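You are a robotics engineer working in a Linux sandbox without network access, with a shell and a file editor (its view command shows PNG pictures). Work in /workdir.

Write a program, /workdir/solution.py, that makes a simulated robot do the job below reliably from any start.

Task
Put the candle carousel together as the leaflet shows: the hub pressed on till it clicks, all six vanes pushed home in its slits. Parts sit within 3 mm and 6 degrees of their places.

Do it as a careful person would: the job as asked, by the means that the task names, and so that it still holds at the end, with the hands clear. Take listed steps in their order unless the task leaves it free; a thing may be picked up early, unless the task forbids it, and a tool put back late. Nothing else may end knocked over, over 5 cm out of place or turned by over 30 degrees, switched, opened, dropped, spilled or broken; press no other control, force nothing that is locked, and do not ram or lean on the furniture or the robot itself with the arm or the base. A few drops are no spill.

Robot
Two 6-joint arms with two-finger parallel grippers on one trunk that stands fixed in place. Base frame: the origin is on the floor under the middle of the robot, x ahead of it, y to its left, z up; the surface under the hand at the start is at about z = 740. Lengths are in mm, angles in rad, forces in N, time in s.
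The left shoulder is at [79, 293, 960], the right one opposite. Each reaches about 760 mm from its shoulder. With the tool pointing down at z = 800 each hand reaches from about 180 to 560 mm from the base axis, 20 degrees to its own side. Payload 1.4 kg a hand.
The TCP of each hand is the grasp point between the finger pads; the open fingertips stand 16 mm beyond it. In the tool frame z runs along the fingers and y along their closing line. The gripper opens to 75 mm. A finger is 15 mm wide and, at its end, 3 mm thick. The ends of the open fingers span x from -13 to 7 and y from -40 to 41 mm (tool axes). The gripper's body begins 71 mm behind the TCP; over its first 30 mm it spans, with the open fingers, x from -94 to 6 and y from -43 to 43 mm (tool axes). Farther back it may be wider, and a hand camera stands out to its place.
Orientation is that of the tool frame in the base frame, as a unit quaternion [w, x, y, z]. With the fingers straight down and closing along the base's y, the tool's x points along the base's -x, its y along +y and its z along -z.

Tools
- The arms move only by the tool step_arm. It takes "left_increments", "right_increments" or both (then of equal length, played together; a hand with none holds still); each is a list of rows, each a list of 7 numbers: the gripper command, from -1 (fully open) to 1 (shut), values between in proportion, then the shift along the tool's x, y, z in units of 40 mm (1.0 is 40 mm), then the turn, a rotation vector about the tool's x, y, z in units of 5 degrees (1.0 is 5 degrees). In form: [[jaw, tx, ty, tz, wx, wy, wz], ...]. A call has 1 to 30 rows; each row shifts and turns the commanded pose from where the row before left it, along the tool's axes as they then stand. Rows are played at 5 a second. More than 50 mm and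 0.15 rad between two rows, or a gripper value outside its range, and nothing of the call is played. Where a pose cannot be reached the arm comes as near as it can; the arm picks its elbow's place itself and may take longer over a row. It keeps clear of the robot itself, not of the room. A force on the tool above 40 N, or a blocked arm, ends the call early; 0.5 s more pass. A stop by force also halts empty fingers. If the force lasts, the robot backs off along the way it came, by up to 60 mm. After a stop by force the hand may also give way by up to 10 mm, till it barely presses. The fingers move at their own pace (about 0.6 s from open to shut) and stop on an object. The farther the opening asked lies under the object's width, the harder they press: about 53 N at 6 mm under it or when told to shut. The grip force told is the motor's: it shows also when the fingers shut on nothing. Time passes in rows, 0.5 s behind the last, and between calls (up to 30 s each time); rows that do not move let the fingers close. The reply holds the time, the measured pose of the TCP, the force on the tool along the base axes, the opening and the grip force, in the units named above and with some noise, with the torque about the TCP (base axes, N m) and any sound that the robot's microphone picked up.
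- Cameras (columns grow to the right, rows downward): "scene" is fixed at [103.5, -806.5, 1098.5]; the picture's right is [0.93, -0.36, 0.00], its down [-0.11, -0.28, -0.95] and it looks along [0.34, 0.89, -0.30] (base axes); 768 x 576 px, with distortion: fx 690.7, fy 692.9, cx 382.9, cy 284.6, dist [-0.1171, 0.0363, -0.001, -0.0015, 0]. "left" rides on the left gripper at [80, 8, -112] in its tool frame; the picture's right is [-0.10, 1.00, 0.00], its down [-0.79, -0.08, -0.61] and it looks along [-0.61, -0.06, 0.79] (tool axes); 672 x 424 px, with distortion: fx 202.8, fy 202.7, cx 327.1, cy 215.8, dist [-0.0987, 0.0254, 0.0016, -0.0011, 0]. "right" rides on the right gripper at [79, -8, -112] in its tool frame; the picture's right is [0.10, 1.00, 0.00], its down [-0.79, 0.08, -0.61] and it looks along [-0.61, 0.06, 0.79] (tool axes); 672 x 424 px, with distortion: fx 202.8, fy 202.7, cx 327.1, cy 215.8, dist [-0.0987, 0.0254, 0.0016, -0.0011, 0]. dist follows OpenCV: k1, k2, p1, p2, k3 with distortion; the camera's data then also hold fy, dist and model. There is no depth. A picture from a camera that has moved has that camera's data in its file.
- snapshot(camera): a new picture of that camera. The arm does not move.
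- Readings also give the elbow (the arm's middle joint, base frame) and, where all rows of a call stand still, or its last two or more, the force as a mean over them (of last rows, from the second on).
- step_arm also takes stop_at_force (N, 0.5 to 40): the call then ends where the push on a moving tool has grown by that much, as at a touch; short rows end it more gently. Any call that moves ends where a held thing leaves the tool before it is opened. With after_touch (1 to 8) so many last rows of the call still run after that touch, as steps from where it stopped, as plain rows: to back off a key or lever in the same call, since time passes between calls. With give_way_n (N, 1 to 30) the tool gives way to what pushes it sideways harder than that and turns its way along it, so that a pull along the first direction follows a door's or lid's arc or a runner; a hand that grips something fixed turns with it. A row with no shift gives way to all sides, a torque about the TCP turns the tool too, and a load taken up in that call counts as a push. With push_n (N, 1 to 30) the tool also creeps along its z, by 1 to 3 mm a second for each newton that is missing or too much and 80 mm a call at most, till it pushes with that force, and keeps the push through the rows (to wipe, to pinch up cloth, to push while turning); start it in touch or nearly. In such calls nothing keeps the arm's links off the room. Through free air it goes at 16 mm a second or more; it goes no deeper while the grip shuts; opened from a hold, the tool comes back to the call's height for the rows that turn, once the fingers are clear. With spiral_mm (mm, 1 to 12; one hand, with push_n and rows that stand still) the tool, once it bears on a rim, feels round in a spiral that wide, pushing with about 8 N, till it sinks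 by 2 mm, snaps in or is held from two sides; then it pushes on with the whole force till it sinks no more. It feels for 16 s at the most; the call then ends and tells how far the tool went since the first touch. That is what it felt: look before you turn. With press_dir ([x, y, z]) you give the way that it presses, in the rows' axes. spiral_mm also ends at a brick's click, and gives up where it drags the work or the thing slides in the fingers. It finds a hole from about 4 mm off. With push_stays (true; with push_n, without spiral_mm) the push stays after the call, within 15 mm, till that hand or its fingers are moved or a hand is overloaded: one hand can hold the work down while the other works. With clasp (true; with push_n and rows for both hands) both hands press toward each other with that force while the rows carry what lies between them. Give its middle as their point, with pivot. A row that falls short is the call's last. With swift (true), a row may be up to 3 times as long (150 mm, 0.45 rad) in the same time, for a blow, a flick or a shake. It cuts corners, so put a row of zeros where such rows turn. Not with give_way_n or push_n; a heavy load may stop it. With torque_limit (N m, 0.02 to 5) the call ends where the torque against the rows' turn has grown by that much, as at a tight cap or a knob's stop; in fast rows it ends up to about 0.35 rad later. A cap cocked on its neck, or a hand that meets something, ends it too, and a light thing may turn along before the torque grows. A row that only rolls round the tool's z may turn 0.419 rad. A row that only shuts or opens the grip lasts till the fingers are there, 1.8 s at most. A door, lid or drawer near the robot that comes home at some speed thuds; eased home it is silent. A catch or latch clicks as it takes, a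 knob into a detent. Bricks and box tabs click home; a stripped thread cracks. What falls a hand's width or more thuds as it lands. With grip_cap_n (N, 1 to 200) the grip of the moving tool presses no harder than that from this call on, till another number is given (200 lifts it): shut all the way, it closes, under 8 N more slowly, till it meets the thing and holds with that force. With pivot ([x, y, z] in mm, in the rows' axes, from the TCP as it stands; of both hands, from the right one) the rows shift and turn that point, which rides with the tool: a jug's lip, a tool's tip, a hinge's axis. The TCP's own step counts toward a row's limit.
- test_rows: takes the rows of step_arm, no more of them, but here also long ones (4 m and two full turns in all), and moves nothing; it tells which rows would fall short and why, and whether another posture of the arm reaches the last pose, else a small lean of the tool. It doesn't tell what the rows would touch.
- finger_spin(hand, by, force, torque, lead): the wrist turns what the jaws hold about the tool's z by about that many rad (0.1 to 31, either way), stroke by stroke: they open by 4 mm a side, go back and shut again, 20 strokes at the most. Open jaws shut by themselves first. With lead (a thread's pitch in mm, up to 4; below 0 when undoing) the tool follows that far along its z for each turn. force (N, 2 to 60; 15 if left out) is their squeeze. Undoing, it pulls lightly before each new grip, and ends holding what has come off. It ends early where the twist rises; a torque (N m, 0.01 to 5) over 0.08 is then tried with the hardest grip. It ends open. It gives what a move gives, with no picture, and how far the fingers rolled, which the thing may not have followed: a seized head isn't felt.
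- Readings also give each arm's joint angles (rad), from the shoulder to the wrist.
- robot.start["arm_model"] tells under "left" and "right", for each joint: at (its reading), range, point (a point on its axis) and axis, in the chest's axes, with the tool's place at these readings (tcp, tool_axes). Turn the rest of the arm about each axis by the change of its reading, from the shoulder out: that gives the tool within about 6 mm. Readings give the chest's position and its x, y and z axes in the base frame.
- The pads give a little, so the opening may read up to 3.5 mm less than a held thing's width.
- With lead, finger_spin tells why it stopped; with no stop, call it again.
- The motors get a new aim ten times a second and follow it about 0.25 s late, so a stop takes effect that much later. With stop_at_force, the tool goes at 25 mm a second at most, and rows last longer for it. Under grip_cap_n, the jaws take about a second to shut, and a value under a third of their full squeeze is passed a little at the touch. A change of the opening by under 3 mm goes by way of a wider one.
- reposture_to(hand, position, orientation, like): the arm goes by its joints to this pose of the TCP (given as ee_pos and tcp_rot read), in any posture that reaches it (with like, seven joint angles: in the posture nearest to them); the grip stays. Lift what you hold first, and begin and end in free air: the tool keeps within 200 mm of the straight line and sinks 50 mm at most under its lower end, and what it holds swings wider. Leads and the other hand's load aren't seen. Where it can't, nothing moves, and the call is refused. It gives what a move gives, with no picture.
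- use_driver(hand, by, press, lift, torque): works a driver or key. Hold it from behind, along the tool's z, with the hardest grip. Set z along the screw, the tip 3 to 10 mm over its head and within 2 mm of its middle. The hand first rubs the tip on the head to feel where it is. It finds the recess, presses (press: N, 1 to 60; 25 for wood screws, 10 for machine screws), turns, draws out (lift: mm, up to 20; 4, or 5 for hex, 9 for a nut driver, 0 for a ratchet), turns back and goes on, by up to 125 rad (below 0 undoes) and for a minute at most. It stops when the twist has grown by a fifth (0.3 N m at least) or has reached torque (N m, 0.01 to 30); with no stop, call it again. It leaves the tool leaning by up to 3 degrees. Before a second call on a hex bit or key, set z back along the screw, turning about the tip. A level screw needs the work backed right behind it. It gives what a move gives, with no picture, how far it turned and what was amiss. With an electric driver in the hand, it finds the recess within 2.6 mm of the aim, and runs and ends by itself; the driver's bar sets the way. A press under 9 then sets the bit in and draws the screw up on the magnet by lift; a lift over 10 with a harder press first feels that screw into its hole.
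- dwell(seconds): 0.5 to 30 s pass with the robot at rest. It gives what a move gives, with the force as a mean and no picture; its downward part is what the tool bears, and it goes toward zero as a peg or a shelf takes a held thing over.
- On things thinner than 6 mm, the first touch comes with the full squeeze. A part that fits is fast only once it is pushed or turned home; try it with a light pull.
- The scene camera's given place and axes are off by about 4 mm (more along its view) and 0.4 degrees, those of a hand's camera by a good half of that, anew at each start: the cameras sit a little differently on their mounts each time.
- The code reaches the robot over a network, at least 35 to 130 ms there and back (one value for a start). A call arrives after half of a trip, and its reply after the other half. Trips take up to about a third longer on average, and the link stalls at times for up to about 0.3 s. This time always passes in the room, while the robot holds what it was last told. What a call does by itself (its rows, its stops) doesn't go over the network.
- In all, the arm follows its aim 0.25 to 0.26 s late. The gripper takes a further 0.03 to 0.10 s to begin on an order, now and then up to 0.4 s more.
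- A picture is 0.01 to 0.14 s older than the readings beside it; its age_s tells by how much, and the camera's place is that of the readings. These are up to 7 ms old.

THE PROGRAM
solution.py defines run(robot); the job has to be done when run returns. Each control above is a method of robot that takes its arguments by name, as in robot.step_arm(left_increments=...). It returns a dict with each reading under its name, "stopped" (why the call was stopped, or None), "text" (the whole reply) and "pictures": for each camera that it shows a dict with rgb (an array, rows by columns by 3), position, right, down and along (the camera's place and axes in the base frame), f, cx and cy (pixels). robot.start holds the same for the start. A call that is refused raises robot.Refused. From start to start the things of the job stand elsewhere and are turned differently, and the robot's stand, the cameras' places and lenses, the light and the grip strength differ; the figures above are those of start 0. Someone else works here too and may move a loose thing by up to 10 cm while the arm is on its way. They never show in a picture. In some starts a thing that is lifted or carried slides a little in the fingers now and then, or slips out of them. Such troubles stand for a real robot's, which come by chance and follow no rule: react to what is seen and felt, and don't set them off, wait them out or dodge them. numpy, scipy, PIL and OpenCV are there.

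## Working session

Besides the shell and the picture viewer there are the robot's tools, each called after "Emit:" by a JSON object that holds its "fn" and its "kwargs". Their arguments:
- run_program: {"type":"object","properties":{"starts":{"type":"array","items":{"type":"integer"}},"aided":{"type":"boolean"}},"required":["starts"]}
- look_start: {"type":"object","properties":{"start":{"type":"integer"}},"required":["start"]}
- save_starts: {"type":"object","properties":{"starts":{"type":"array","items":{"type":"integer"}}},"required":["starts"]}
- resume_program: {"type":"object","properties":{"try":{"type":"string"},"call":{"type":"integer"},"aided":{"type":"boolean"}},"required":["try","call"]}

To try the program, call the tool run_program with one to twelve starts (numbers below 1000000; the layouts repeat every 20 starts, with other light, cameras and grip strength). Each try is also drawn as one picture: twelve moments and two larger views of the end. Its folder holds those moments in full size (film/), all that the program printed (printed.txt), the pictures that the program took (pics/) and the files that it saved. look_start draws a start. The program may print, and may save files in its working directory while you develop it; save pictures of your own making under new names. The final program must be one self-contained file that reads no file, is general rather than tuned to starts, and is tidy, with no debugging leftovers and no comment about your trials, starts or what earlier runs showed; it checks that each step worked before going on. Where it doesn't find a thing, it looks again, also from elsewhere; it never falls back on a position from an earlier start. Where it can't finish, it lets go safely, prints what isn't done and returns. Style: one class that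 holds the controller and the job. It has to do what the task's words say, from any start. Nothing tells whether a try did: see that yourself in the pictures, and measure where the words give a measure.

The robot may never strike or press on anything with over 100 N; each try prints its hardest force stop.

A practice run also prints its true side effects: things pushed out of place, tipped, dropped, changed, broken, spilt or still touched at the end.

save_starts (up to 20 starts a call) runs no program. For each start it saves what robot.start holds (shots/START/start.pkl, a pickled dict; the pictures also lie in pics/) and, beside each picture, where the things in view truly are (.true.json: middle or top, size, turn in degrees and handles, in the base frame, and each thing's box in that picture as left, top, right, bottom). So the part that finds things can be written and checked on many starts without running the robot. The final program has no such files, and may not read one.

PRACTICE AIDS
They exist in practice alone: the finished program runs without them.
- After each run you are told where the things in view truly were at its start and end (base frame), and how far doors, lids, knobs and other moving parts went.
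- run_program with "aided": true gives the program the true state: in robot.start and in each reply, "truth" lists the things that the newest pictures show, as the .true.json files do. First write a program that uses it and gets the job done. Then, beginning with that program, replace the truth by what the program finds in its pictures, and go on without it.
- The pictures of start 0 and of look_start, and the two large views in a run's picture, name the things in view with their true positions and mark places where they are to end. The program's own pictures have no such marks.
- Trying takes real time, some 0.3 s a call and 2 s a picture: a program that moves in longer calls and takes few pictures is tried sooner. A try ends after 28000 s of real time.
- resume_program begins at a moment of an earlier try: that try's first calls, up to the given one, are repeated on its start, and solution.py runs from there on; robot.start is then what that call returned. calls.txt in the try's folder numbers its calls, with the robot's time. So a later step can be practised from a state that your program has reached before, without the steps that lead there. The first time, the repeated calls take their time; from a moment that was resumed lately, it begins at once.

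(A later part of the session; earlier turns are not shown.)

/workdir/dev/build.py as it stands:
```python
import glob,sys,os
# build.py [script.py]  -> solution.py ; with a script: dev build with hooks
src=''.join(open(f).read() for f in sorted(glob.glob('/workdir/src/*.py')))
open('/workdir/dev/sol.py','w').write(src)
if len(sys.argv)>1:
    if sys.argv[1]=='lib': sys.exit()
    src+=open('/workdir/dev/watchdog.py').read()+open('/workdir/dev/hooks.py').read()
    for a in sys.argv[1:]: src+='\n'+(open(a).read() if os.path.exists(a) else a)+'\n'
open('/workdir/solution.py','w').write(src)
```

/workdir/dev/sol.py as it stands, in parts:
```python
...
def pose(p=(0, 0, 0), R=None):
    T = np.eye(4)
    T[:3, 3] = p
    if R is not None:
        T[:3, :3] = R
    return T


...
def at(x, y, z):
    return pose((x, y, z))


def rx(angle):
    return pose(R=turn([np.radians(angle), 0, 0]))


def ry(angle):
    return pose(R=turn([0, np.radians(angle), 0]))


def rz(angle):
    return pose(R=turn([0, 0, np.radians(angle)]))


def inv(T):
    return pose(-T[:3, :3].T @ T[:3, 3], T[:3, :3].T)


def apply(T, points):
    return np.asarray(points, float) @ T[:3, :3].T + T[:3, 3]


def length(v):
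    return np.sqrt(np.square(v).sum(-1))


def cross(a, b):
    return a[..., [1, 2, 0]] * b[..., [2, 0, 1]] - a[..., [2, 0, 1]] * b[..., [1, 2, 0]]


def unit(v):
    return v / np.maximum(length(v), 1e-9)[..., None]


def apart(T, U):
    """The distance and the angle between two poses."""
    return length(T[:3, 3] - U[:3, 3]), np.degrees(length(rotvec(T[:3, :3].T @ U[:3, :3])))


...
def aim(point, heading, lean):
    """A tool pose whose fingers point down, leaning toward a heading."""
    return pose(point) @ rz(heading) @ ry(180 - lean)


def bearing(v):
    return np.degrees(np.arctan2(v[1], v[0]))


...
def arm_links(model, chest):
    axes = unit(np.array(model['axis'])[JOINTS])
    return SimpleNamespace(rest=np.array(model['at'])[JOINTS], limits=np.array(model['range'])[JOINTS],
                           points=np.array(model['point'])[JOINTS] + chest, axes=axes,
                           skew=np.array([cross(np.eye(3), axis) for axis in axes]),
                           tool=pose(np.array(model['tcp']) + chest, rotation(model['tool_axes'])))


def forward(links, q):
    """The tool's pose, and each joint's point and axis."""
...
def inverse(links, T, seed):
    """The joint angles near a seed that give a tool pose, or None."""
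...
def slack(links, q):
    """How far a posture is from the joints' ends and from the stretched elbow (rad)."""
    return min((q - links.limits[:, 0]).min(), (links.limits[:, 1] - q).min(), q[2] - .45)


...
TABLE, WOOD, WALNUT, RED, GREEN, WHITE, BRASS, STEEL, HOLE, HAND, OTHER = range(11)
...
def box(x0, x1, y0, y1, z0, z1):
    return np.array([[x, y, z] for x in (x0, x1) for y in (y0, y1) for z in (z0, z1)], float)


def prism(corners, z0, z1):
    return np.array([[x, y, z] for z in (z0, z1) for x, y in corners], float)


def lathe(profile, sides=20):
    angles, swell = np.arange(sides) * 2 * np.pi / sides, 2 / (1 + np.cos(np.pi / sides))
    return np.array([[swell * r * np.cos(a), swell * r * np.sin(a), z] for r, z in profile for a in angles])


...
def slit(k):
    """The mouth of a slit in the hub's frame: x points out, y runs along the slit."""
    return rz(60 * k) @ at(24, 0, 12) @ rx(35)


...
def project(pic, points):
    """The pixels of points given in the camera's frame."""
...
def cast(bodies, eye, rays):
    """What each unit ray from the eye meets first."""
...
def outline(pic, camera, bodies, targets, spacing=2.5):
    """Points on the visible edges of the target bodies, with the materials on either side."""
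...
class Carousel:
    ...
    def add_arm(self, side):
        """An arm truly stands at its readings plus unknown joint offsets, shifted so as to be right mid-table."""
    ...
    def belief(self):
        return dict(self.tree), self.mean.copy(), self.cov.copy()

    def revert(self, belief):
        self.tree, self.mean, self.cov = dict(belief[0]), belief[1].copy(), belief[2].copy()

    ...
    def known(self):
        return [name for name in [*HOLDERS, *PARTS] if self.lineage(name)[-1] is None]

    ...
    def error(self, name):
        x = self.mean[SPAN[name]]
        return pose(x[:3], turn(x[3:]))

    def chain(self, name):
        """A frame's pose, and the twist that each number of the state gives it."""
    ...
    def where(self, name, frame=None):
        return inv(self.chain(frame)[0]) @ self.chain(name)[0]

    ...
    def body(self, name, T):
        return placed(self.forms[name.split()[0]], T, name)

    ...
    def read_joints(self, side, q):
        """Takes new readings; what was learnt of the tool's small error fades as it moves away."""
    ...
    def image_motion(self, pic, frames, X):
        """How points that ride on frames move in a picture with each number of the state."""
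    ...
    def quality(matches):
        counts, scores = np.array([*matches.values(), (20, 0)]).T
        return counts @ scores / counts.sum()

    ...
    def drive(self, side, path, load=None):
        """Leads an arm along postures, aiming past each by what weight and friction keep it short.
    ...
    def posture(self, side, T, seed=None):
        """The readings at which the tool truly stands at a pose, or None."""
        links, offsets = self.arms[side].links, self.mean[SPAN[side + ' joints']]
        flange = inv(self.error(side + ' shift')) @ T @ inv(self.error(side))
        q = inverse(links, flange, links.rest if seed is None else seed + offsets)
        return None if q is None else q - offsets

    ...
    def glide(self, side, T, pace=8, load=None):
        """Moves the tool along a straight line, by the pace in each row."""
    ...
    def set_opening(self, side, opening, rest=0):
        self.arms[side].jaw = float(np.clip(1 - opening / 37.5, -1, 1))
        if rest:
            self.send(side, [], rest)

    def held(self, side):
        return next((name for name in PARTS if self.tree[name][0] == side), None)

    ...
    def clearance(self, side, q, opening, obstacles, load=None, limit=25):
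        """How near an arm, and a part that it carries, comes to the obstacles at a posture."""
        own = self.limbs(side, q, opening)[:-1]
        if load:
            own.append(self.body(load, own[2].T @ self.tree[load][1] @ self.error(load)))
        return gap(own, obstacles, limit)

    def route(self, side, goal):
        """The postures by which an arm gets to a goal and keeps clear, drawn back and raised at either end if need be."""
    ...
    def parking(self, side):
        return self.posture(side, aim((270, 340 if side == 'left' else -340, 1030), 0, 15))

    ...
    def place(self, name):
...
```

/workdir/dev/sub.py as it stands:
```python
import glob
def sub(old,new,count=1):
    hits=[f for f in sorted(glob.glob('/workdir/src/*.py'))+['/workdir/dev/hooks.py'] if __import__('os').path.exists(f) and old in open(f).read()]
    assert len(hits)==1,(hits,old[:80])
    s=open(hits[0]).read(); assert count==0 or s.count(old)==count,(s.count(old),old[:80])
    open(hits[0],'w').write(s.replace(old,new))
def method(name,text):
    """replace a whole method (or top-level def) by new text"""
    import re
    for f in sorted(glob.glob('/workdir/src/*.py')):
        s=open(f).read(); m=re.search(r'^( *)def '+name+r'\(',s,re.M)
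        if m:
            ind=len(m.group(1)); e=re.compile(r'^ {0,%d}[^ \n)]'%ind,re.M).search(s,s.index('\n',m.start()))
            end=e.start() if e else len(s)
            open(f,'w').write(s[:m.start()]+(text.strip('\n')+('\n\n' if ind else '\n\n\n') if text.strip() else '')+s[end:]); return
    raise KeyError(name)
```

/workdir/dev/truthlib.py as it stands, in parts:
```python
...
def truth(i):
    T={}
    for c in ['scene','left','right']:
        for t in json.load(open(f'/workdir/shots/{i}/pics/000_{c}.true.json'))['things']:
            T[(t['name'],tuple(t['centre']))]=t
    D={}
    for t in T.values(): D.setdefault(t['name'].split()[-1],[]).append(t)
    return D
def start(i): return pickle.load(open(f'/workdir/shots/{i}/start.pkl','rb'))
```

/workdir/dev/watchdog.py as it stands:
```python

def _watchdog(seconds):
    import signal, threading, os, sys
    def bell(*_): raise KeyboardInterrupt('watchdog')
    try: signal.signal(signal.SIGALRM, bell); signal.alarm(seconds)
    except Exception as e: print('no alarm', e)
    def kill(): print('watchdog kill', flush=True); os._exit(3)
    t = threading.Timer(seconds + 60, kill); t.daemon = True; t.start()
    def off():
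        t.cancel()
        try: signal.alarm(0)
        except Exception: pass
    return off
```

View /workdir/v/m.png

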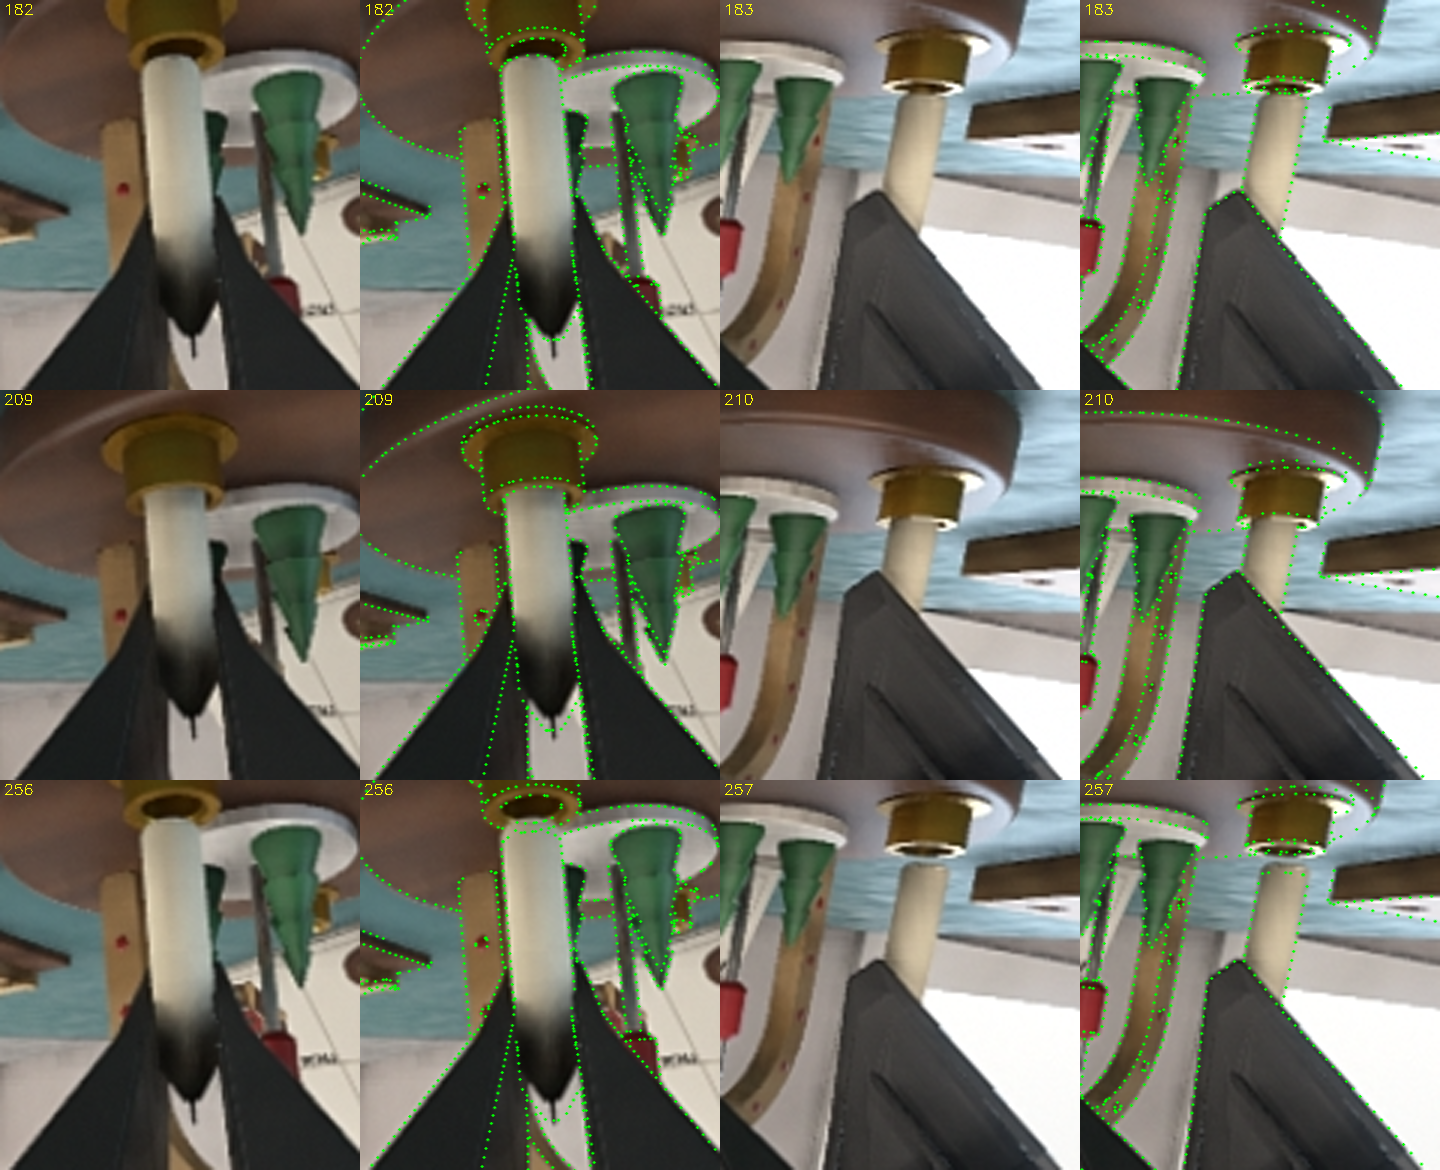

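```bash
cd /workdir; cp -r src /tmp/src_007
cat > /tmp/e.py <<'E'
import sys; sys.path.insert(0,'/workdir/dev')
from sub import sub, method
# geometry
sub('''def bearing(v):
    return np.degrees(np.arctan2(v[1], v[0]))
''','''def bearing(v):
    return np.degrees(np.arctan2(v[1], v[0]))


def wrap(angle):
    return (angle + 180) % 360 - 180
''')
sub('''TABLE_TOP = 740
''','''TABLE_TOP = 740
FLAT = at(-39.8, 0, 0) @ ry(90)  # a vane that lies along x with its middle at the origin
''')
sub('''"""The parts and their holders, each with its foot at the origin (a vane: its middle)."""''',
    '''"""The parts and their holders, each with its foot at the origin; a vane's foot is the end of its tab."""''')
sub('''    return dict(
        base=base, arch=arch, spindle=spindle, hub=hub,
''','''    vane = box(-39.8, -24.7, -4.8, 4.8, -2, 2), prism(blade + [(43.2, 0)] + [(x, -y) for x, y in blade], -2, 2)
    return dict(
        base=base, arch=arch, spindle=spindle, hub=hub, vane=[(apply(inv(FLAT), points), WOOD) for points in vane],
        sweep=[(lathe([(96, 0), (96, 24)]), OTHER)],
''')
sub('''        vane=[(box(-39.8, -24.7, -4.8, 4.8, -2, 2), WOOD),
              (prism(blade + [(43.2, 0)] + [(x, -y) for x, y in blade], -2, 2), WOOD)],
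''','')
# vision
sub('''    uv = project(pic, apply(back, X))
    normal = unit''','''    for hit in (a, b):
        hit.material[(hit.material == WALNUT) & (hit.normal[:, 2] > .9) & (eye[2] - X[:, 2] < .45 * far)] = OTHER  # sheen
    uv = project(pic, apply(back, X))
    normal = unit''')
E
python3 /tmp/e.py
cat > src/3_kit.py <<'E'
# The kit

SIDES = ('left', 'right')
OPPOSITE = dict(left='right', right='left')
HOLDERS = ('base', 'block', 'rest')
VANES = [f'vane {k + 1}' for k in range(6)]
PARTS = ['spindle', 'arch', 'candle 1', 'candle 2', 'hub', *VANES, 'finial']
FRAMES = [*HOLDERS, *PARTS] + [side + piece for side in SIDES for piece in (' shift', ' joints', '', ' camera')]
SPAN = {name: slice(6 * i, 6 * i + 6) for i, name in enumerate(FRAMES)}
UNITS = np.repeat([1, np.pi / 180], 3)

WANDER = np.array([1.5, 1.5, 1.5, .3, .3, .3])           # the tool's error that joint offsets don't explain
SLIDING = np.array([2, .3, 2, .5, 2, .5])                # how a part may shift in the fingers, in the tool's axes
STIFFNESS = np.array([300, 400, 300, 15, 17, 10]) * 1e3  # of the joints, N mm per rad
MATCH = .46                                              # the share of its edges that shows a thing to be there

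# Where each part lies in its holder.
HOMES = {'spindle': ('block', -40, 15, 6), 'arch': ('block', 0, 95, 10), 'candle 1': ('block', -60, -85, 8),
         'candle 2': ('block', -3, -85, 8), 'hub': ('block', 50, 0, 22), 'finial': ('block', 55, -85, 14),
         **{name: ('rest', (-56.4, 51.6)[k // 3], 63.5 * (k % 3 - 1), 22) for k, name in enumerate(VANES)}}


def part_kind(side='left', stored=np.eye(4), play=(.7, .7, .2, 2, 2, 0), turns=24, depth=0, first=0, entry=None,
              force=6, droop=np.eye(4), holds=(), seats=()):
    """How a kind of part is handled.

    side: the hand for it; stored, play: how, and how loosely, it lies in its holder; turns: in how many turns
    about its z it is the same; depth: how far its foot goes into the seat; first: the height of a point that has
    to be threaded before that, and how far out the part is then (entry); force: the hardest push it may need;
    droop: how it sinks in its seat; holds: (tool pose on it, width, cost); seats: (frame, its pose there).
    """
    return SimpleNamespace(side=side, stored=stored, play=play, turns=[rz(360 * k / turns) for k in range(turns)],
                           depth=depth, first=np.array([0, 0, first]), entry=entry or depth, force=force,
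                           droop=droop, holds=holds, seats=seats)


KINDS = dict(
    spindle=part_kind(
        play=(.5, .5, .2, 1.2, 1.2, 3), depth=14, seats=[('base', at(0, 0, 7))],
        holds=[(aim((0, 0, z), 0, lean), 5, (z + lean - 150) / 200)
               for z, lean in ((130, 20), (130, 30), (130, 40), (150, 20), (150, 30), (150, 45))]),
    arch=part_kind(
        play=(.7, .7, .2, 1.5, .5, .7), turns=2, depth=11, first=127, entry=46, force=10,
        seats=[('base', at(0, 0, 10))],
        holds=[(aim((x, 0, z), 90, lean) @ at(0, 0, -9), 16, .4) for x in (-50, 50) for z, lean in ((58, 62), (63, 65), (68, 68))]
        + [(aim((0, 0, 138), 0, lean) @ at(0, 0, -5), 18, 0) for lean in (-20, 0, 20, 40)]
        + [(aim((-x, 0, z), 0, lean) @ at(0, 0, -4), 11.6, .2) for x, z, lean in ((40, 117, 35), (50, 80, 30))]),
    candle=part_kind(
        turns=72, depth=13, seats=[('base', at(0, y, 22)) for y in (-64.5, 64.5)],
        holds=[(aim((0, 0, 46), 0, lean), 14, abs(lean - 40) / 100) for lean in (25, 35, 45, 55)]),
    hub=part_kind(
        play=(2, 2, .2, .2, .2, 3), turns=6, depth=12, force=14, seats=[('spindle', at(0, 0, 164))],
        holds=[(aim((0, 0, 16), 30, lean) @ at(0, 0, -5), 48, lean / 40) for lean in (10, 15, 20, 25, 30, 40)]),
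    vane=part_kind(
        side='right', stored=FLAT, play=(1.5, 2, .1, .2, .2, 2.5), turns=1, depth=12.5, force=4,
        droop=rx(3.5) @ ry(3.2), seats=[('hub', slit(k) @ at(-12.5, 0, 0) @ ry(90)) for k in range(6)],
        holds=[(inv(FLAT) @ rx(roll) @ aim((19, 0, 0), 180, lean) @ at(0, 0, -10), 32, abs(lean) / 60 + abs(roll) / 15)
               for lean in (-10, 0, 10, 20) for roll in (0, 6, 12)]),
    finial=part_kind(
        depth=8, force=4, seats=[('hub', at(0, 0, 16))],
        holds=[(aim((0, 0, 18), 0, lean) @ at(0, 0, -10), 16.5, lean / 100) for lean in (15, 25, 35)]))


def kind_of(name):
    return KINDS[name.split()[0]]


class Trouble(Exception):
    """A step has not worked."""


E
python3 dev/build.py lib; cat > /tmp/w.py <<'E'
import sys; sys.path.insert(0,'/workdir/dev')
from sol import *; from truthlib import truth,start
S=start(0); links=arm_links(S['arm_model']['right'],np.array([0,0,960.]))
print(np.degrees(links.limits).round())
for xy in ((384,8),(384,80),(430,40),(480,8),(480,80)):
  hub=at(*xy,911); b=bearing(np.array(xy)-[79,-293]); print(xy,'bearing',round(b), ' headings rel', list(range(-210,-59,10)))
  for lean,roll in ((-10,0),(0,0),(10,0),(20,0),(0,12),(10,12)):
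    hold=inv(FLAT)@rx(roll)@aim((19,0,0),180,lean)@at(0,0,-10); row=[]
    for h in range(-210,-59,10):
        home=hub@rz(h+b)@KINDS['vane'].seats[0][1]; l=[]
        for T in (home@hold,home@at(0,0,34)@hold,home@hold@at(0,0,-40)):
            q=inverse(links,T,links.rest); l.append(-1 if q is None else slack(links,q))
        row.append(min(l))
    print('  ',lean,roll,' '.join(f'{x*100:3.0f}' if x>0 else '  .' for x in row))
E
OMP_NUM_THREADS=1 python3 /tmp/w.py
```

```text
[[-148.  173.]
 [ -88.  118.]
 [   2.  175.]
 [ -88.   88.]
 [   2.  178.]
 [-118.  118.]]
(384, 8) bearing 45  headings rel [-210, -200, -190, -180, -170, -160, -150, -140, -130, -120, -110, -100, -90, -80, -70, -60]
   -10 0   .   .   .   .   .   6  27  47  65  81  78  58  40  22   5   .
   0 0   .   .   .   .  16  36  55  71  85  90  70  51  33  15   .   .
   10 0   .   .   4  26  46  64  80  93  92  82  62  43  24   5   .   .
   20 0   .   9  33  55  74  91  84  81  82  75  55  35  14   .   .   .
   0 12   .   .   .   .  12  41  68  80  84  78  68  51  34  18   1   .
   10 12   .   .   .  16  45  73  81  77  71  70  61  44  26   8   .   .
(384, 80) bearing 51  headings rel [-210, -200, -190, -180, -170, -160, -150, -140, -130, -120, -110, -100, -90, -80, -70, -60]
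   -10 0   .   .   .   .   .   .  14  38  59  76  78  59  41  23   7   .
   0 0   .   .   .   .   0  27  48  66  81  90  71  52  34  17   .   .
   10 0   .   .   .  15  39  60  77  90 100  83  64  46  27   8   .   .
   20 0   .   .  25  51  73  90 103 101  96  77  58  38  18   .   .   .
   0 12   .   .   .   .   .  35  66  82  93  87  69  52  36  20   4   .
   10 12   .   .   .   6  41  72  83  95  92  80  63  46  29  12   .   .
(430, 40) bearing 43  headings rel [-210, -200, -190, -180, -170, -160, -150, -140, -130, -120, -110, -100, -90, -80, -70, -60]
   -10 0   .   .   .   .   .   .  12  37  58  75  78  59  41  24   7   .
   0 0   .   .   .   .   .  25  47  66  81  91  71  53  35  17   .   .
   10 0   .   .   .  13  38  59  76  90  99  84  65  46  28   9   .   .
   20 0   .   .  23  50  72  89 103 102  97  77  58  39  19   .   .   .
   0 12   .   .   .   .   .  33  64  82  93  87  69  52  36  21   4   .
   10 12   .   .   .   3  40  71  83  95  93  80  63  47  30  12   .   .
(480, 8) bearing 37  headings rel [-210, -200, -190, -180, -170, -160, -150, -140, -130, -120, -110, -100, -90, -80, -70, -60]
   -10 0   .   .   .   .   .   .   1  31  53  72  79  60  42  25   8   .
   0 0   .   .   .   .   .  18  42  62  78  89  72  54  36  19   1   .
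   10 0   .   .   .   4  33  56  74  88  97  84  66  47  29  11   .   .
   20 0   .   .  17  46  69  88 101 110  97  78  60  41  21   0   .   .
   0 12   .   .   .   .   .  28  61  82  93  88  70  53  37  22   5   .
   10 12   .   .   .   .  36  69  83  95  99  81  64  48  31  14   .   .
(480, 80) bearing 43  headings rel [-210, -200, -190, -180, -170, -160, -150, -140, -130, -120, -110, -100, -90, -80, -70, -60]
   -10 0   .   .   .   .   .   .   .   .  39  61  77  60  42  25   9   .
   0 0   .   .   .   .   .   .  26  51  69  81  72  54  37  20   3   .
   10 0   .   .   .   .  14  45  66  81  91  85  67  49  31  13   .   .
   20 0   .   .   .  34  62  82  96 105  98  79  61  43  23   3   .   .
   0 12   .   .   .   .   .   3  52  82  94  87  70  54  38  23   7   .
   10 12   .   .   .   .  21  61  84  97  99  81  65  49  33  16   .   .
```

```bash
cd /workdir; cat > /tmp/e.py <<'E'
import sys; sys.path.insert(0,'/workdir/dev')
from sub import sub, method
sub('''        self.arms, self.seats, self.clicks = {}, {}, 0
        for side in SIDES:
            self.add_arm(side)
        for name, (holder, *point) in HOMES.items():
            self.hang(name, holder, at(*point), kind_of(name).play)
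''','''        self.arms, self.seats, self.clicked = {}, {}, False
        for side in SIDES:
            self.add_arm(side)
        for name, (holder, *point) in HOMES.items():
            kind = kind_of(name)
            self.hang(name, holder, at(*point) @ kind.stored, kind.play, inv(kind.stored))
''')
method('hang','''
    def hang(self, name, parent, local, spread, about=np.eye(4)):
        """Makes a frame the child of another, with a fresh uncertainty."""
        self.tree[name] = parent, local
        self.mean[SPAN[name]] = self.cov[SPAN[name]] = self.cov[:, SPAN[name]] = 0
        self.doubt(name, spread, about)
''')
method('doubt','''
    def doubt(self, name, spread, about=np.eye(4)):
        """Adds to a frame's uncertainty: shifts along and turns about the axes of a pose in that frame."""
        effect = twists(about) * UNITS * spread
        self.cov[SPAN[name], SPAN[name]] += effect @ effect.T

    def loosen(self, name, scale=1):
        """Allows for the ways in which a thing can have moved unseen."""
        parent = self.tree[name][0]
        if parent in SIDES:
            self.doubt(name, scale * SLIDING, self.where(parent, name))
        elif parent is None:
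            self.doubt(name, scale * np.array([4, 4, 0, 0, 0, 3]))
        elif 'spindle' in self.seats and name in ('spindle', 'hub') and name in self.seats:
            self.doubt('spindle', scale * np.array([.1, .1, .3, 1, 1, 3]))
            if 'arch' in self.seats:
                self.doubt('arch', scale * np.array([.1, .1, .8, .8, .8, .1]))
        else:
            self.doubt(name, scale * np.array([1.3, 1.3, 1.3, 2, 2, 2]))

    def settle(self, spin=0):
        """The loose arch and the rotor in it fall back upright when nothing pushes them."""
        if 'arch' in self.seats:
            heading = bearing(self.where('spindle', 'base')[:3, 0]) + spin
            self.hang('spindle', 'base', self.seats['spindle'][1] @ rz(heading - bearing(self.seats['spindle'][1][:3, 0])),
                      (.2, .2, .3, .6, .6, 3))
            self.hang('arch', *self.seats['arch'], (.3, .3, .5, .8, .4, .3))
''')
sub('''        T, twists = self.chain(parent)
        if local is None:
            arm = self.arms[name.split()[0]]
            tool, points, axes = forward(arm.links, arm.q + self.mean[span])
            twists[:, span] = np.c_[cross(apply(T, points), axes), axes].T
            return T @ tool, twists
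        axes, T = (T @ local)[:3, :3].T, T @ local @ self.error(name)
        twists[:, span] = np.block([[axes, 0 * axes], [cross(T[:3, 3], axes), axes]]).T
        return T, twists
''','''        T, effect = self.chain(parent)
        if local is None:
            arm = self.arms[name.split()[0]]
            tool, points, axes = forward(arm.links, arm.q + self.mean[span])
            effect[:, span] = np.c_[cross(apply(T, points), axes), axes].T
            return T @ tool, effect
        effect[:, span] = twists(T @ local @ pose(self.mean[span][:3]))
        return T @ local @ self.error(name), effect
''')
sub('''def aim(point, heading, lean):''','''def twists(T):
    """As columns, the motions (shift of the origin, turn) along and about a pose's axes."""
    axes = T[:3, :3].T
    return np.block([[axes, 0 * axes], [cross(T[:3, 3], axes), axes]]).T


def aim(point, heading, lean):''')
method('edges','''
    def edges(self, pic, names):
        """The named frames' edges in a picture, but for those in the deep shade between nearly shut fingers."""
        bodies = self.bodies()
        edge = outline(pic, self.where(pic['camera']), bodies, [i for i, b in enumerate(bodies) if b.frame in names])
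        for side in SIDES:
            if self.held(side) and self.now[side + '_opening'] < 25:
                shaded = (np.abs(apply(inv(self.where(side)), edge.X) - [-15, 0, -30]) < [30, 12, 33]).all(1)
                edge = SimpleNamespace(**{key: values[~shaded | (edge.frame == side)] for key, values in vars(edge).items()})
        edge.motion = self.image_motion(pic, edge.frame, edge.X)
        edge.slope = np.einsum('nk,nks->ns', edge.normal, edge.motion)
        edge.doubt = np.sqrt(np.abs(((edge.slope @ self.cov) * edge.slope).sum(1)))
        return edge
''')
method('study','''
    def study(self, pic):
        """Learns from a picture. Tells how well each thing that should show in it matches."""
        before = self.belief()
        matches = self.fit(pic, self.known())
        if self.quality(matches) < MATCH:
            first = self.belief()
            self.revert(before)
            self.doubt(pic['camera'].split()[0], 6 * WANDER)
            wider, again = self.belief(), self.fit(pic, self.known())
            if self.quality(again) > self.quality(matches) + .2:
                before, matches = wider, again
            else:
                self.revert(first)
        scores = {name: score for name, (count, score) in matches.items() if count >= 15}
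        if min(scores.values(), default=1) < MATCH:
            self.revert(before)
            self.fit(pic, [name for name in self.known() if scores.get(name, 1) >= MATCH])
        return scores
''')
method('look','''
    def look(self, side, *needed):
        """Looks with a hand's camera. A needed thing that matches badly is sought close by."""
        pic = self.snap(side)
        scores = self.study(pic)
        for name in needed:
            if scores.get(name, 1) < MATCH + .1:
                before = self.belief()
                self.loosen(name, 3)
                riders = self.riders('spindle' if self.tree[name][0] == 'spindle' else name)
                score = self.fit(pic, riders).get(name, (0, 0))[1]
                if score > max(scores[name] + .2, MATCH + .1):
                    scores[name] = score
                else:
                    self.revert(before)
                if scores[name] < MATCH - .1:
                    raise Trouble(f'the {name} is not where it was')
        return scores
''')
sub('''            self.clicks += any(sound in str(reply.get('heard')) for sound in ('snap', 'click'))
''','''            self.clicked |= self.held(side) == 'hub' and any(word in str(reply.get('heard')) for word in ('snap', 'click'))
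''')
method('steer','''
    def steer(self, side, T, within, point=(0, 0, 0), way=None):
        """Brings the tool to a pose, till a point in its frame is close to where it should be, chiefly across a way."""
        way = T[:3, 2] if way is None else way
        for _ in range(6):
            self.glide(side, T, 6)
            miss = apply(self.where(side), point) - apply(T, point)
            if length(miss - .6 * (miss @ way) * way) < within:
                return
''')
method('travel','''
    def travel(self, side, T):
        """Takes a hand to a pose by a free way; an empty hand that bars all ways is parked first."""
        arm, goal = self.arms[side], self.posture(side, T)
        if self.leeway(side, goal) < 0:
            raise Trouble(f'the {side} hand cannot reach its place')
        path = self.route(side, goal)
        if path is None and T is not PARKING[side] and not self.held(OPPOSITE[side]):
            self.park(OPPOSITE[side])
            path = self.route(side, goal)
        if path is None:
            raise Trouble(f'the {side} hand has no free way')
        if arm.adrift:
            arm.command, arm.sag, arm.adrift = arm.q, np.zeros(6), False
        if path:
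            self.drive(side, path)
''')
method('parking','')
method('park','''
    def park(self, side):
        if apart(self.where(side), PARKING[side])[0] > 30:
            self.travel(side, PARKING[side])

    def make_room(self, side, poses):
        """Parks the other hand if it stands near any of the poses that a hand is to take."""
        other = OPPOSITE[side]
        limbs = self.limbs(other, self.arms[other].q, 75)
        for T in poses:
            q = self.posture(side, T)
            if q is not None and self.clearance(side, q, 60, limbs, self.held(side), 20) < 20:
                return self.park(other)
''')
sub("[self.parking(side)]","[self.posture(side, PARKING[side])]")
sub('''        def steps(a, b):
''','''        if ends[1][1] < 0:
            return None

        def steps(a, b):
''')
sub('''
# Where each part lies''','''PARKING = dict(left=aim((270, 340, 1030), 0, 15), right=aim((270, -340, 1030), 0, 15))

# Where each part lies''')
E
python3 /tmp/e.py
cat > src/6_job.py <<'E'
    # Choosing

    def best_pose(self, side, options, opening, obstacles):
        """Of (cost, tool poses, result), the merit and result of that which leaves most room at its poses."""
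        rated = []
        for cost, poses, result in options:
            postures = [self.posture(side, poses[0])]
            if self.leeway(side, postures[0]) > .04:
                postures += [self.posture(side, T, postures[0]) for T in poses[1:]]
                leeway = min(self.leeway(side, q) for q in postures)
                if leeway > .04:
                    rated.append((min(leeway, .25) / .25 - cost - .08 * length(postures[0][4:] - [np.pi / 2, 0]),
                                  postures, result))
        best = -np.inf, None
        for merit, postures, result in sorted(rated, key=lambda r: -r[0]):
            if merit > best[0]:
                room = min(self.clearance(side, q, opening, obstacles, limit=16) for q in postures)
                if room > 0 and merit + (room - 16) / 8 > best[0]:
                    best = merit + (room - 16) / 8, result
        return best

    def place_of(self, seat):
        return self.where(seat[0]) @ seat[1]

    def occupant(self, seat):
        return next((name for name, (parent, local) in self.seats.items()
                     if parent == seat[0] and apart(local, seat[1])[0] < 1), None)

    def still_to_swing(self, home):
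        """By how much the rotor must turn to bring a slit to the end of the stretch where the right hand can serve it."""
        return wrap(bearing(self.where('base')[:3, 3] - self.arms['right'].links.points[0]) - 90 - bearing(home[:3, 2]))

    def served_slit(self):
        return min(KINDS['vane'].seats, key=lambda seat: abs(self.still_to_swing(self.place_of(seat)) - 38))

    def swung(self, home, share=1):
        """Where a vane's place is after a share of its swing."""
        axis = pose(self.where('hub')[:3, 3])
        return axis @ rz(share * self.still_to_swing(home)) @ inv(axis) @ home

    def choose_seat(self, name, hold, opening):
        """The merit of the best seat for a part on which the tool has a given hold, and that seat."""
        kind, options, other = kind_of(name), [], OPPOSITE[kind_of(name).side]
        seats = [self.served_slit()] if name in VANES else kind.seats
        for (parent, local), spin in product(seats, kind.turns):
            if self.occupant((parent, local)) in (None, name):
                home = self.where(parent) @ local @ spin
                poses = [home @ hold, home @ at(0, 0, kind.entry + 22) @ hold, home @ hold @ at(0, 0, -40)]
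                if name in VANES:
                    poses.append(self.swung(home) @ hold)
                options.append((0, poses, (parent, local @ spin)))
        obstacles = self.obstacles(kind.side, other, other + ' arm', *(VANES if name in VANES else [name]))
        return self.best_pose(kind.side, options, opening, obstacles)

    def choose_grasp(self, name):
        """The tool's pose on a part that suits both its picking and its placing, and the part's width there."""
        kind, part, best, other = kind_of(name), self.where(name), (-np.inf, None), OPPOSITE[kind_of(name).side]
        obstacles = self.obstacles(kind.side, name, other, other + ' arm')
        for hold, width, cost in sorted(kind.holds, key=lambda h: h[2]):
            if 2 - cost > best[0]:
                options = [(cost, [part @ G, part @ G @ at(0, 0, -50), at(0, 0, 30) @ part @ G], G)
                           for G in (spin @ hold for spin in kind.turns)]
                merit, grasp = self.best_pose(kind.side, options, width + 20, obstacles)
                if merit + 1 > best[0]:
                    merit += self.choose_seat(name, hold, width + 12)[0]
                    best = max(best, (merit, (grasp, width)), key=lambda b: b[0])
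        if best[1] is None:
            raise Trouble(f'there is no way to take the {name} to its place')
        return best[1]

    def post_watcher(self, side, point, worker_poses):
        """Sets a free hand where its camera sees a point from another side than the working hand's does."""
        worker = OPPOSITE[side]
        limbs = [limb for T in worker_poses for limb in self.limbs(worker, self.posture(worker, T, self.arms[worker].q), 60)]
        obstacles, mount = self.obstacles(side) + limbs, self.tree[side + ' camera'][1][:3, 3]
        screens = limbs[:3] + [body for body in obstacles if body.frame in self.seats]
        if 'hub' in self.seats:
            obstacles.append(self.body('sweep', self.where('hub')))
        taken, options, probes = unit(point - self.where(worker + ' camera')[:3, 3]), [], point + box(-5, 5, -5, 5, -5, 5)
        for heading, lean in product(range(-120, 121, 15), (20, 35, 50, 65)):
            for aside, ahead in ((0, 85), (0, 120), (0, 200), (-120, 30), (120, 30), (-130, 80), (130, 80)):
                T = aim(point, heading, lean) @ at(-45, aside, -ahead)
                eye = apply(T, mount)
                way, hidden = unit(point - eye), cast(screens, eye, unit(probes - eye)).depth < length(probes - eye)
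                options.append((length(point - eye) / 100 + 2 * abs(way @ taken) + 2 * hidden.mean() - way[2]
                                + min(apart(T, self.where(side))[0] / 100, .3), T))
        for _, T in sorted(options, key=lambda option: option[0]):
            q = self.posture(side, T)
            if self.leeway(side, q) > .08 and self.clearance(side, q, 75, obstacles, limit=26) > 25:
                self.set_opening(side, 75)
                return self.travel(side, T)
        self.park(side)

    # The steps of the job

    def survey(self):
        """Looks over the table from above till the base and each holder with a part still in it has been seen."""
        missing = {'base'} | {self.tree[name][0] for name in PARTS} & set(HOLDERS)
        for (x, y, heading), side in product(((350, 210, -15), (380, 130, -25), (380, 300, 5), (300, 250, 20)), SIDES):
            sign, names = (1, ('block', 'base')) if side == 'left' else (-1, ('rest', 'base'))
            if missing & set(names) and not self.held(side):
                self.set_opening(side, 75)
                self.travel(side, aim((x, sign * y, 1020), sign * heading, 18))
                pic = self.snap(side)
                scores = self.study(pic)
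                for name in names:
                    if name in missing and (scores.get(name, 0) > .65 or self.find(pic, name)):
                        missing.remove(name)
        if missing:
            raise Trouble(f'the {" and the ".join(sorted(missing))} cannot be found')

    def grip(self, name):
        """Shuts a hand on a part, wherever it is."""
        side, (grasp, width) = kind_of(name).side, self.choose_grasp(name)
        self.make_room(side, [self.where(name) @ grasp @ at(0, 0, back) for back in (0, -50)])
        self.set_opening(side, width + 20)
        self.travel(side, self.where(name) @ grasp @ at(0, 0, -50))
        for back, within in ((22, 2), (0, .7)):
            self.look(side, self.tree[name][0], name)
            self.steer(side, self.where(name) @ grasp @ at(0, 0, -back), within)
        self.set_opening(side, width + 4, 1)
        self.set_opening(side, 0, 3)
        if not width - 4.5 < self.now[side + '_opening'] < width + 2:
            raise Trouble(f'the fingers have not closed on the {name}')
        local = self.where(name, side)
        local = at(0, -apply(local, grasp[:3, 3])[1], 0) @ local
        self.hang(name, side, local, (.7, .5, .7, 1.5, 1.5, 1.5), inv(local))

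    def lift(self, name):
        side = kind_of(name).side
        self.glide(side, at(0, 0, 18) @ self.where(side), 3, load=0)
        self.glide(side, at(0, 0, 14) @ self.where(side))
        self.look(side, name)

    def track(self, name, home, out):
        """The tool's pose when the part that it holds is so far out of its place; the arch first meets the spindle's top."""
        if name == 'arch':
            lean = apply(self.where('spindle'), [0, 0, 176]) - home[:3, 3]
            home = at(*lean[:2] * np.clip((out - 20) / 20, 0, 1), 0) @ home
        return home @ at(0, 0, out) @ self.where(kind_of(name).side, name)

    def standing_out(self, name, home):
        return (inv(home) @ self.where(name))[2, 3]

    def press(self, name, home, out, force):
        side = kind_of(name).side
        self.glide(side, self.track(name, home, out), 3, self.bend(side, -force * home[:3, 2], self.where(name)[:3, 3]))

    def push(self, name, home, goal):
        """Feeds the held part in till it is so far out, or clicks. It presses harder while it stalls, but lightly on the rim."""
        kind, force, out = kind_of(name), 0, self.standing_out(name, home)
        for _ in range(45):
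            if out < goal or name == 'hub' and self.clicked:
                break
            self.press(name, home, max(out - 2.5, goal - 1.5), force)
            before, out = out, self.standing_out(name, home)
            if before - out > 3:
                force = max(force - 2, 0)
            elif before - out < .6:
                if force >= (kind.force if out < kind.depth - 3 else 4):
                    break
                force += 2
        if force:
            self.press(name, home, out, 0)

    def insert(self, name):
        """Brings the held part to a seat and sets it in, under the eyes of both hands. Gives the seat and its place."""
        kind, side = kind_of(name), kind_of(name).side
        watcher = OPPOSITE[side]
        seat = self.choose_seat(name, self.where(side, name), self.now[side + '_opening'] + 12)[1]
        if seat is None:
            raise Trouble(f'the {name} cannot be brought to its place')
        home = self.place_of(seat)
        poses = [self.track(name, home, out) for out in (kind.entry + 22, 0)]
        if name in VANES:
            poses += [self.track(name, self.swung(home, share), 0) for share in (.5, 1)]
        self.make_room(side, poses)
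        self.travel(side, poses[0])
        self.loosen(name)
        self.look(side, seat[0], name)
        self.post_watcher(watcher, apply(self.place_of(seat), kind.first + [0, 0, kind.entry + 3]), poses)
        self.look(watcher, seat[0], name)
        for shift in ((0, 0), (0, 0), (1.2, 0), (-1.2, 0), (0, 1.2), (0, -1.2)):
            self.steer(side, self.track(name, self.place_of(seat), kind.entry + 6), 1.5)
            self.look(side, seat[0], name)
            self.look(watcher, seat[0], name)
            home = self.place_of(seat)
            self.steer(side, self.track(name, home @ at(*shift, 0), kind.entry + 2), .5,
                       apply(self.where(name, side), kind.first), home[:3, 2])
            goal = 6.5 if name in VANES else -3 if name == 'hub' else -1
            self.push(name, home @ at(*shift, 0), goal)
            if name == 'hub' and self.clicked:
                return seat, home
            if 'spindle' in self.seats and name.split()[0] != 'candle':
                self.loosen('spindle', 1.2 if name in VANES else .5)
            self.loosen(name, .5)
            self.look(side, name)
            self.look(watcher, seat[0], name)
            if self.standing_out(name, self.place_of(seat)) < max(goal, 0) + 3:
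                return seat, home
            self.press(name, home, kind.entry + 8, 0)
            self.settle()
            self.loosen(name)
        raise Trouble(f'the {name} does not go in')

    def swing(self, name, home):
        """Turns the rotor by the vane in the hand, so that the next slit comes round. Gives the vane's new place."""
        side, angle = kind_of(name).side, self.still_to_swing(home)
        path = [self.arms[side].q]
        for share in np.linspace(0, 1, 2 + int(abs(angle) / 3))[1:]:
            path.append(self.posture(side, at(0, 0, .5) @ self.track(name, self.swung(home, share), -1.5), path[-1]))
            if self.leeway(side, path[-1]) < 0:
                raise Trouble('the rotor cannot be turned on')
        home = self.swung(home)
        self.drive(side, path[1:], 0)
        self.settle(angle)
        return home

    def finish(self, name, seat, home):
        """Pushes a part that is in its seat home, and lets go of it."""
        kind, side = kind_of(name), kind_of(name).side
        if name in VANES:
            self.push(name, home, -3.5)
            if any(vane != name and not self.done(vane) for vane in VANES):
                home = self.swing(name, home)
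                self.push(name, home, -3)
            self.press(name, home, -1.5, 0)
        else:
            self.push(name, home, -3 if name == 'hub' else -.5)
            seat = seat[0], seat[1] @ rz(0 if name == 'arch' else bearing((inv(self.place_of(seat)) @ self.where(name))[:3, 0]))
        self.seats[name] = seat
        self.hang(name, seat[0], seat[1] @ kind.droop, (.3, .3, 1.5, 1.5, 1.5, 2))
        self.settle()
        self.set_opening(side, self.now[side + '_opening'] + 14, 3)
        self.glide(side, self.where(side) @ at(0, 0, -40), 6)
        self.look(side, seat[0], name)
        self.look(OPPOSITE[side], name)

    def done(self, name):
        if name not in self.seats or name == 'hub' and not self.clicked:
            return False
        miss = inv(self.place_of(self.seats[name])) @ self.where(name)
        return length(miss[:2, 3]) < 2 and miss[2, 3] < 1.5 and miss[2, 2] > np.cos(np.radians(7))

    def assemble(self, name):
        """Takes a part one step on. A part that already stands in its seat is pushed home; a vane that is in the way, on."""
        if name in VANES and not self.held('right'):
            name = self.occupant(self.served_slit()) or (name if name not in self.seats else None)
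        side = kind_of(name).side
        if name in self.seats:
            seat = self.seats[name]
            self.grip(name)
            return self.finish(name, seat, self.place_of(seat))
        if not self.held(side):
            self.grip(name)
            self.lift(name)
        self.finish(name, *self.insert(name))

    def calibrate(self):
        for side in SIDES:
            self.fit(self.prepare(self.now['pictures'][side], side), [side])
E
cat > dev/mock.py <<'E'
# kinematic mock: plans and motions only
import sys,pickle,time,traceback; sys.path.insert(0,'/workdir/dev')
from sol import *; from truthlib import truth,start
np.set_printoptions(precision=0,suppress=True,linewidth=190)
HALF=dict(base=18,block=11,rest=10)
class M(Carousel):
    def __init__(s,i):
        class R: pass
        R.start=start(i); super().__init__(R); s.D=truth(i); s.t=0; s.out=[]; s.low=99; s.parks=0
    def send(s,side,commands,rest):
        a=s.arms[side]; s.t+=.2*(len(commands)+rest)+.6
        if len(commands): a.command=commands[-1]; s.read_joints(side,a.command)
        h=s.held(side); w=getattr(s,'w',0)
        s.now[side+'_opening']=max(37.5*(1-a.jaw),w-1 if a.jaw==1 else 0)
        if h=='hub' and s.where('hub')[2,3]<911.5 and s.where('hub')[2,3]>900 and length(s.where('hub','base')[:2,3])<2: s.clicked=True
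    def bend(s,*a): return 0
    def choose_grasp(s,name):
        r=super().choose_grasp(name); s.w=r[1]; return r
    def best_pose(s,*a,**k):
        r=super().best_pose(*a,**k); s.merit=r[0]; return r
    def snap(s,side): return None
    def study(s,pic): return {n:1 for n in s.known()}
    def fit(s,*a): return {}
    def prepare(s,*a): return None
    def find(s,pic,n,*a):
        t=s.D[n][0]; s.hang(n,None,at(*t['centre'])@rz(t['yaw'])@at(0,0,-HALF[n]),np.zeros(6)); return True
    def finish(s,name,*a): s.note(kind_of(name).side,f'm{s.merit:.1f}'); return super().finish(name,*a)
    def note(s,side,x=''):
        z=s.where(side)[:3,2]; s.out.append(f'{side[0]}{bearing(z):.0f}/{np.degrees(np.arccos(-z[2])):.0f}{x}')
    def grip(s,n,*a): s.out.append('|'+n[:2]); super().grip(n,*a)
    def travel(s,side,T):
        if T is PARKING[side]: s.out.append('P')
        return super().travel(side,T)
    def post_watcher(s,side,point,*a):
        super().post_watcher(side,point,*a); e=s.where(side+" camera")[:3,3]-point; s.out.append(f'w{length(e):.0f}@{bearing(e):.0f}^{np.degrees(np.arcsin(e[2]/length(e))):.0f}')
if __name__=='__main__':
  for i in eval(sys.argv[1]):
    t=time.time(); m=M(i)
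    try:
        m.survey()
        for n in (eval(sys.argv[2]) if len(sys.argv)>2 else PARTS): m.assemble(n); assert m.done(n)
        for s in SIDES: m.park(s)
    except Trouble as e: m.out.append('TROUBLE '+str(e))
    print(i,f'{time.time()-t:.0f}s sim{m.t:.0f}',' '.join(m.out),flush=True)
E
python3 dev/build.py lib; export OMP_NUM_THREADS=1; (timeout 250 python3 dev/mock.py '[0,13]' & timeout 250 python3 dev/mock.py '[5,18]'; wait)
```

```text
0 83s sim531 |sp w230@-108^13 l-36/20m1.0 |ar w195@178^39 l-96/30m0.6 |ca P w239@-114^12 l-41/45m1.0 |ca w195@-137^39 l-111/55m0.8 |hu P w230@-111^25 l-51/15m1.0 |va P w239@125^45 r9/35m0.9 |va P w239@95^45 r-17/35m0.9 |va w239@95^45 r-17/35m0.9 |va w239@95^45 r-17/35m0.9 |va w239@95^45 r-17/35m0.9 |va w239@95^45 r-17/35m0.9 |fi P w230@-108^13 l-32/15m-0.8 P P
5 89s sim550 |sp w230@-108^13 l-39/20m1.0 |ar P w238@-54^12 l51/30m0.7 |ca w230@-93^13 l-44/45m1.0 |ca P w238@-54^12 l51/35m0.4 |hu w230@-108^13 l-39/10m1.0 |va P w238@140^45 r21/35m0.9 |va P w238@110^45 r-12/35m0.9 |va w238@144^12 r17/45m0.9 |va P w238@110^45 r-12/35m0.9 |va w238@110^45 r-12/35m0.9 |va w238@110^45 r5/36m0.9 |fi P w230@-108^13 l-27/15m-0.7 P P
18 76s sim503 |sp w230@-108^13 l-37/20m1.0 |ar P w194@-78^9 l-7/68m0.3 |ca w239@-114^12 l-32/45m1.0 |ca w194@-137^39 l-97/45m0.4 |hu P w230@-108^13 l-37/20m1.0 |va P w238@141^45 r23/35m0.8 |va P w238@90^35 r-19/35m0.9 |va w238@90^35 r-19/35m0.9 |va w238@90^35 r-19/35m0.9 |va w238@90^35 r-19/35m0.9 |va w238@90^35 r-19/35m0.9 |fi P w239@-114^12 l-34/25m-0.7 P P
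13 84s sim524 |sp w230@-108^12 l-32/20m1.0 |ar P w194@-63^8 l13/68m0.6 |ca w194@-108^8 l-42/55m1.0 |ca w239@-69^12 l-107/45m0.6 |hu w230@-108^12 l-32/15m1.0 |va P w194@60^19 r45/36m0.9 |va w239@90^35 r-19/35m0.9 |va w239@126^24 r-2/36m0.9 |va P w239@90^35 r-19/35m0.9 |va w239@90^35 r-19/35m0.9 |va w239@90^35 r-19/35m0.9 |fi P w230@-123^12 l-34/25m-0.7 P P
```

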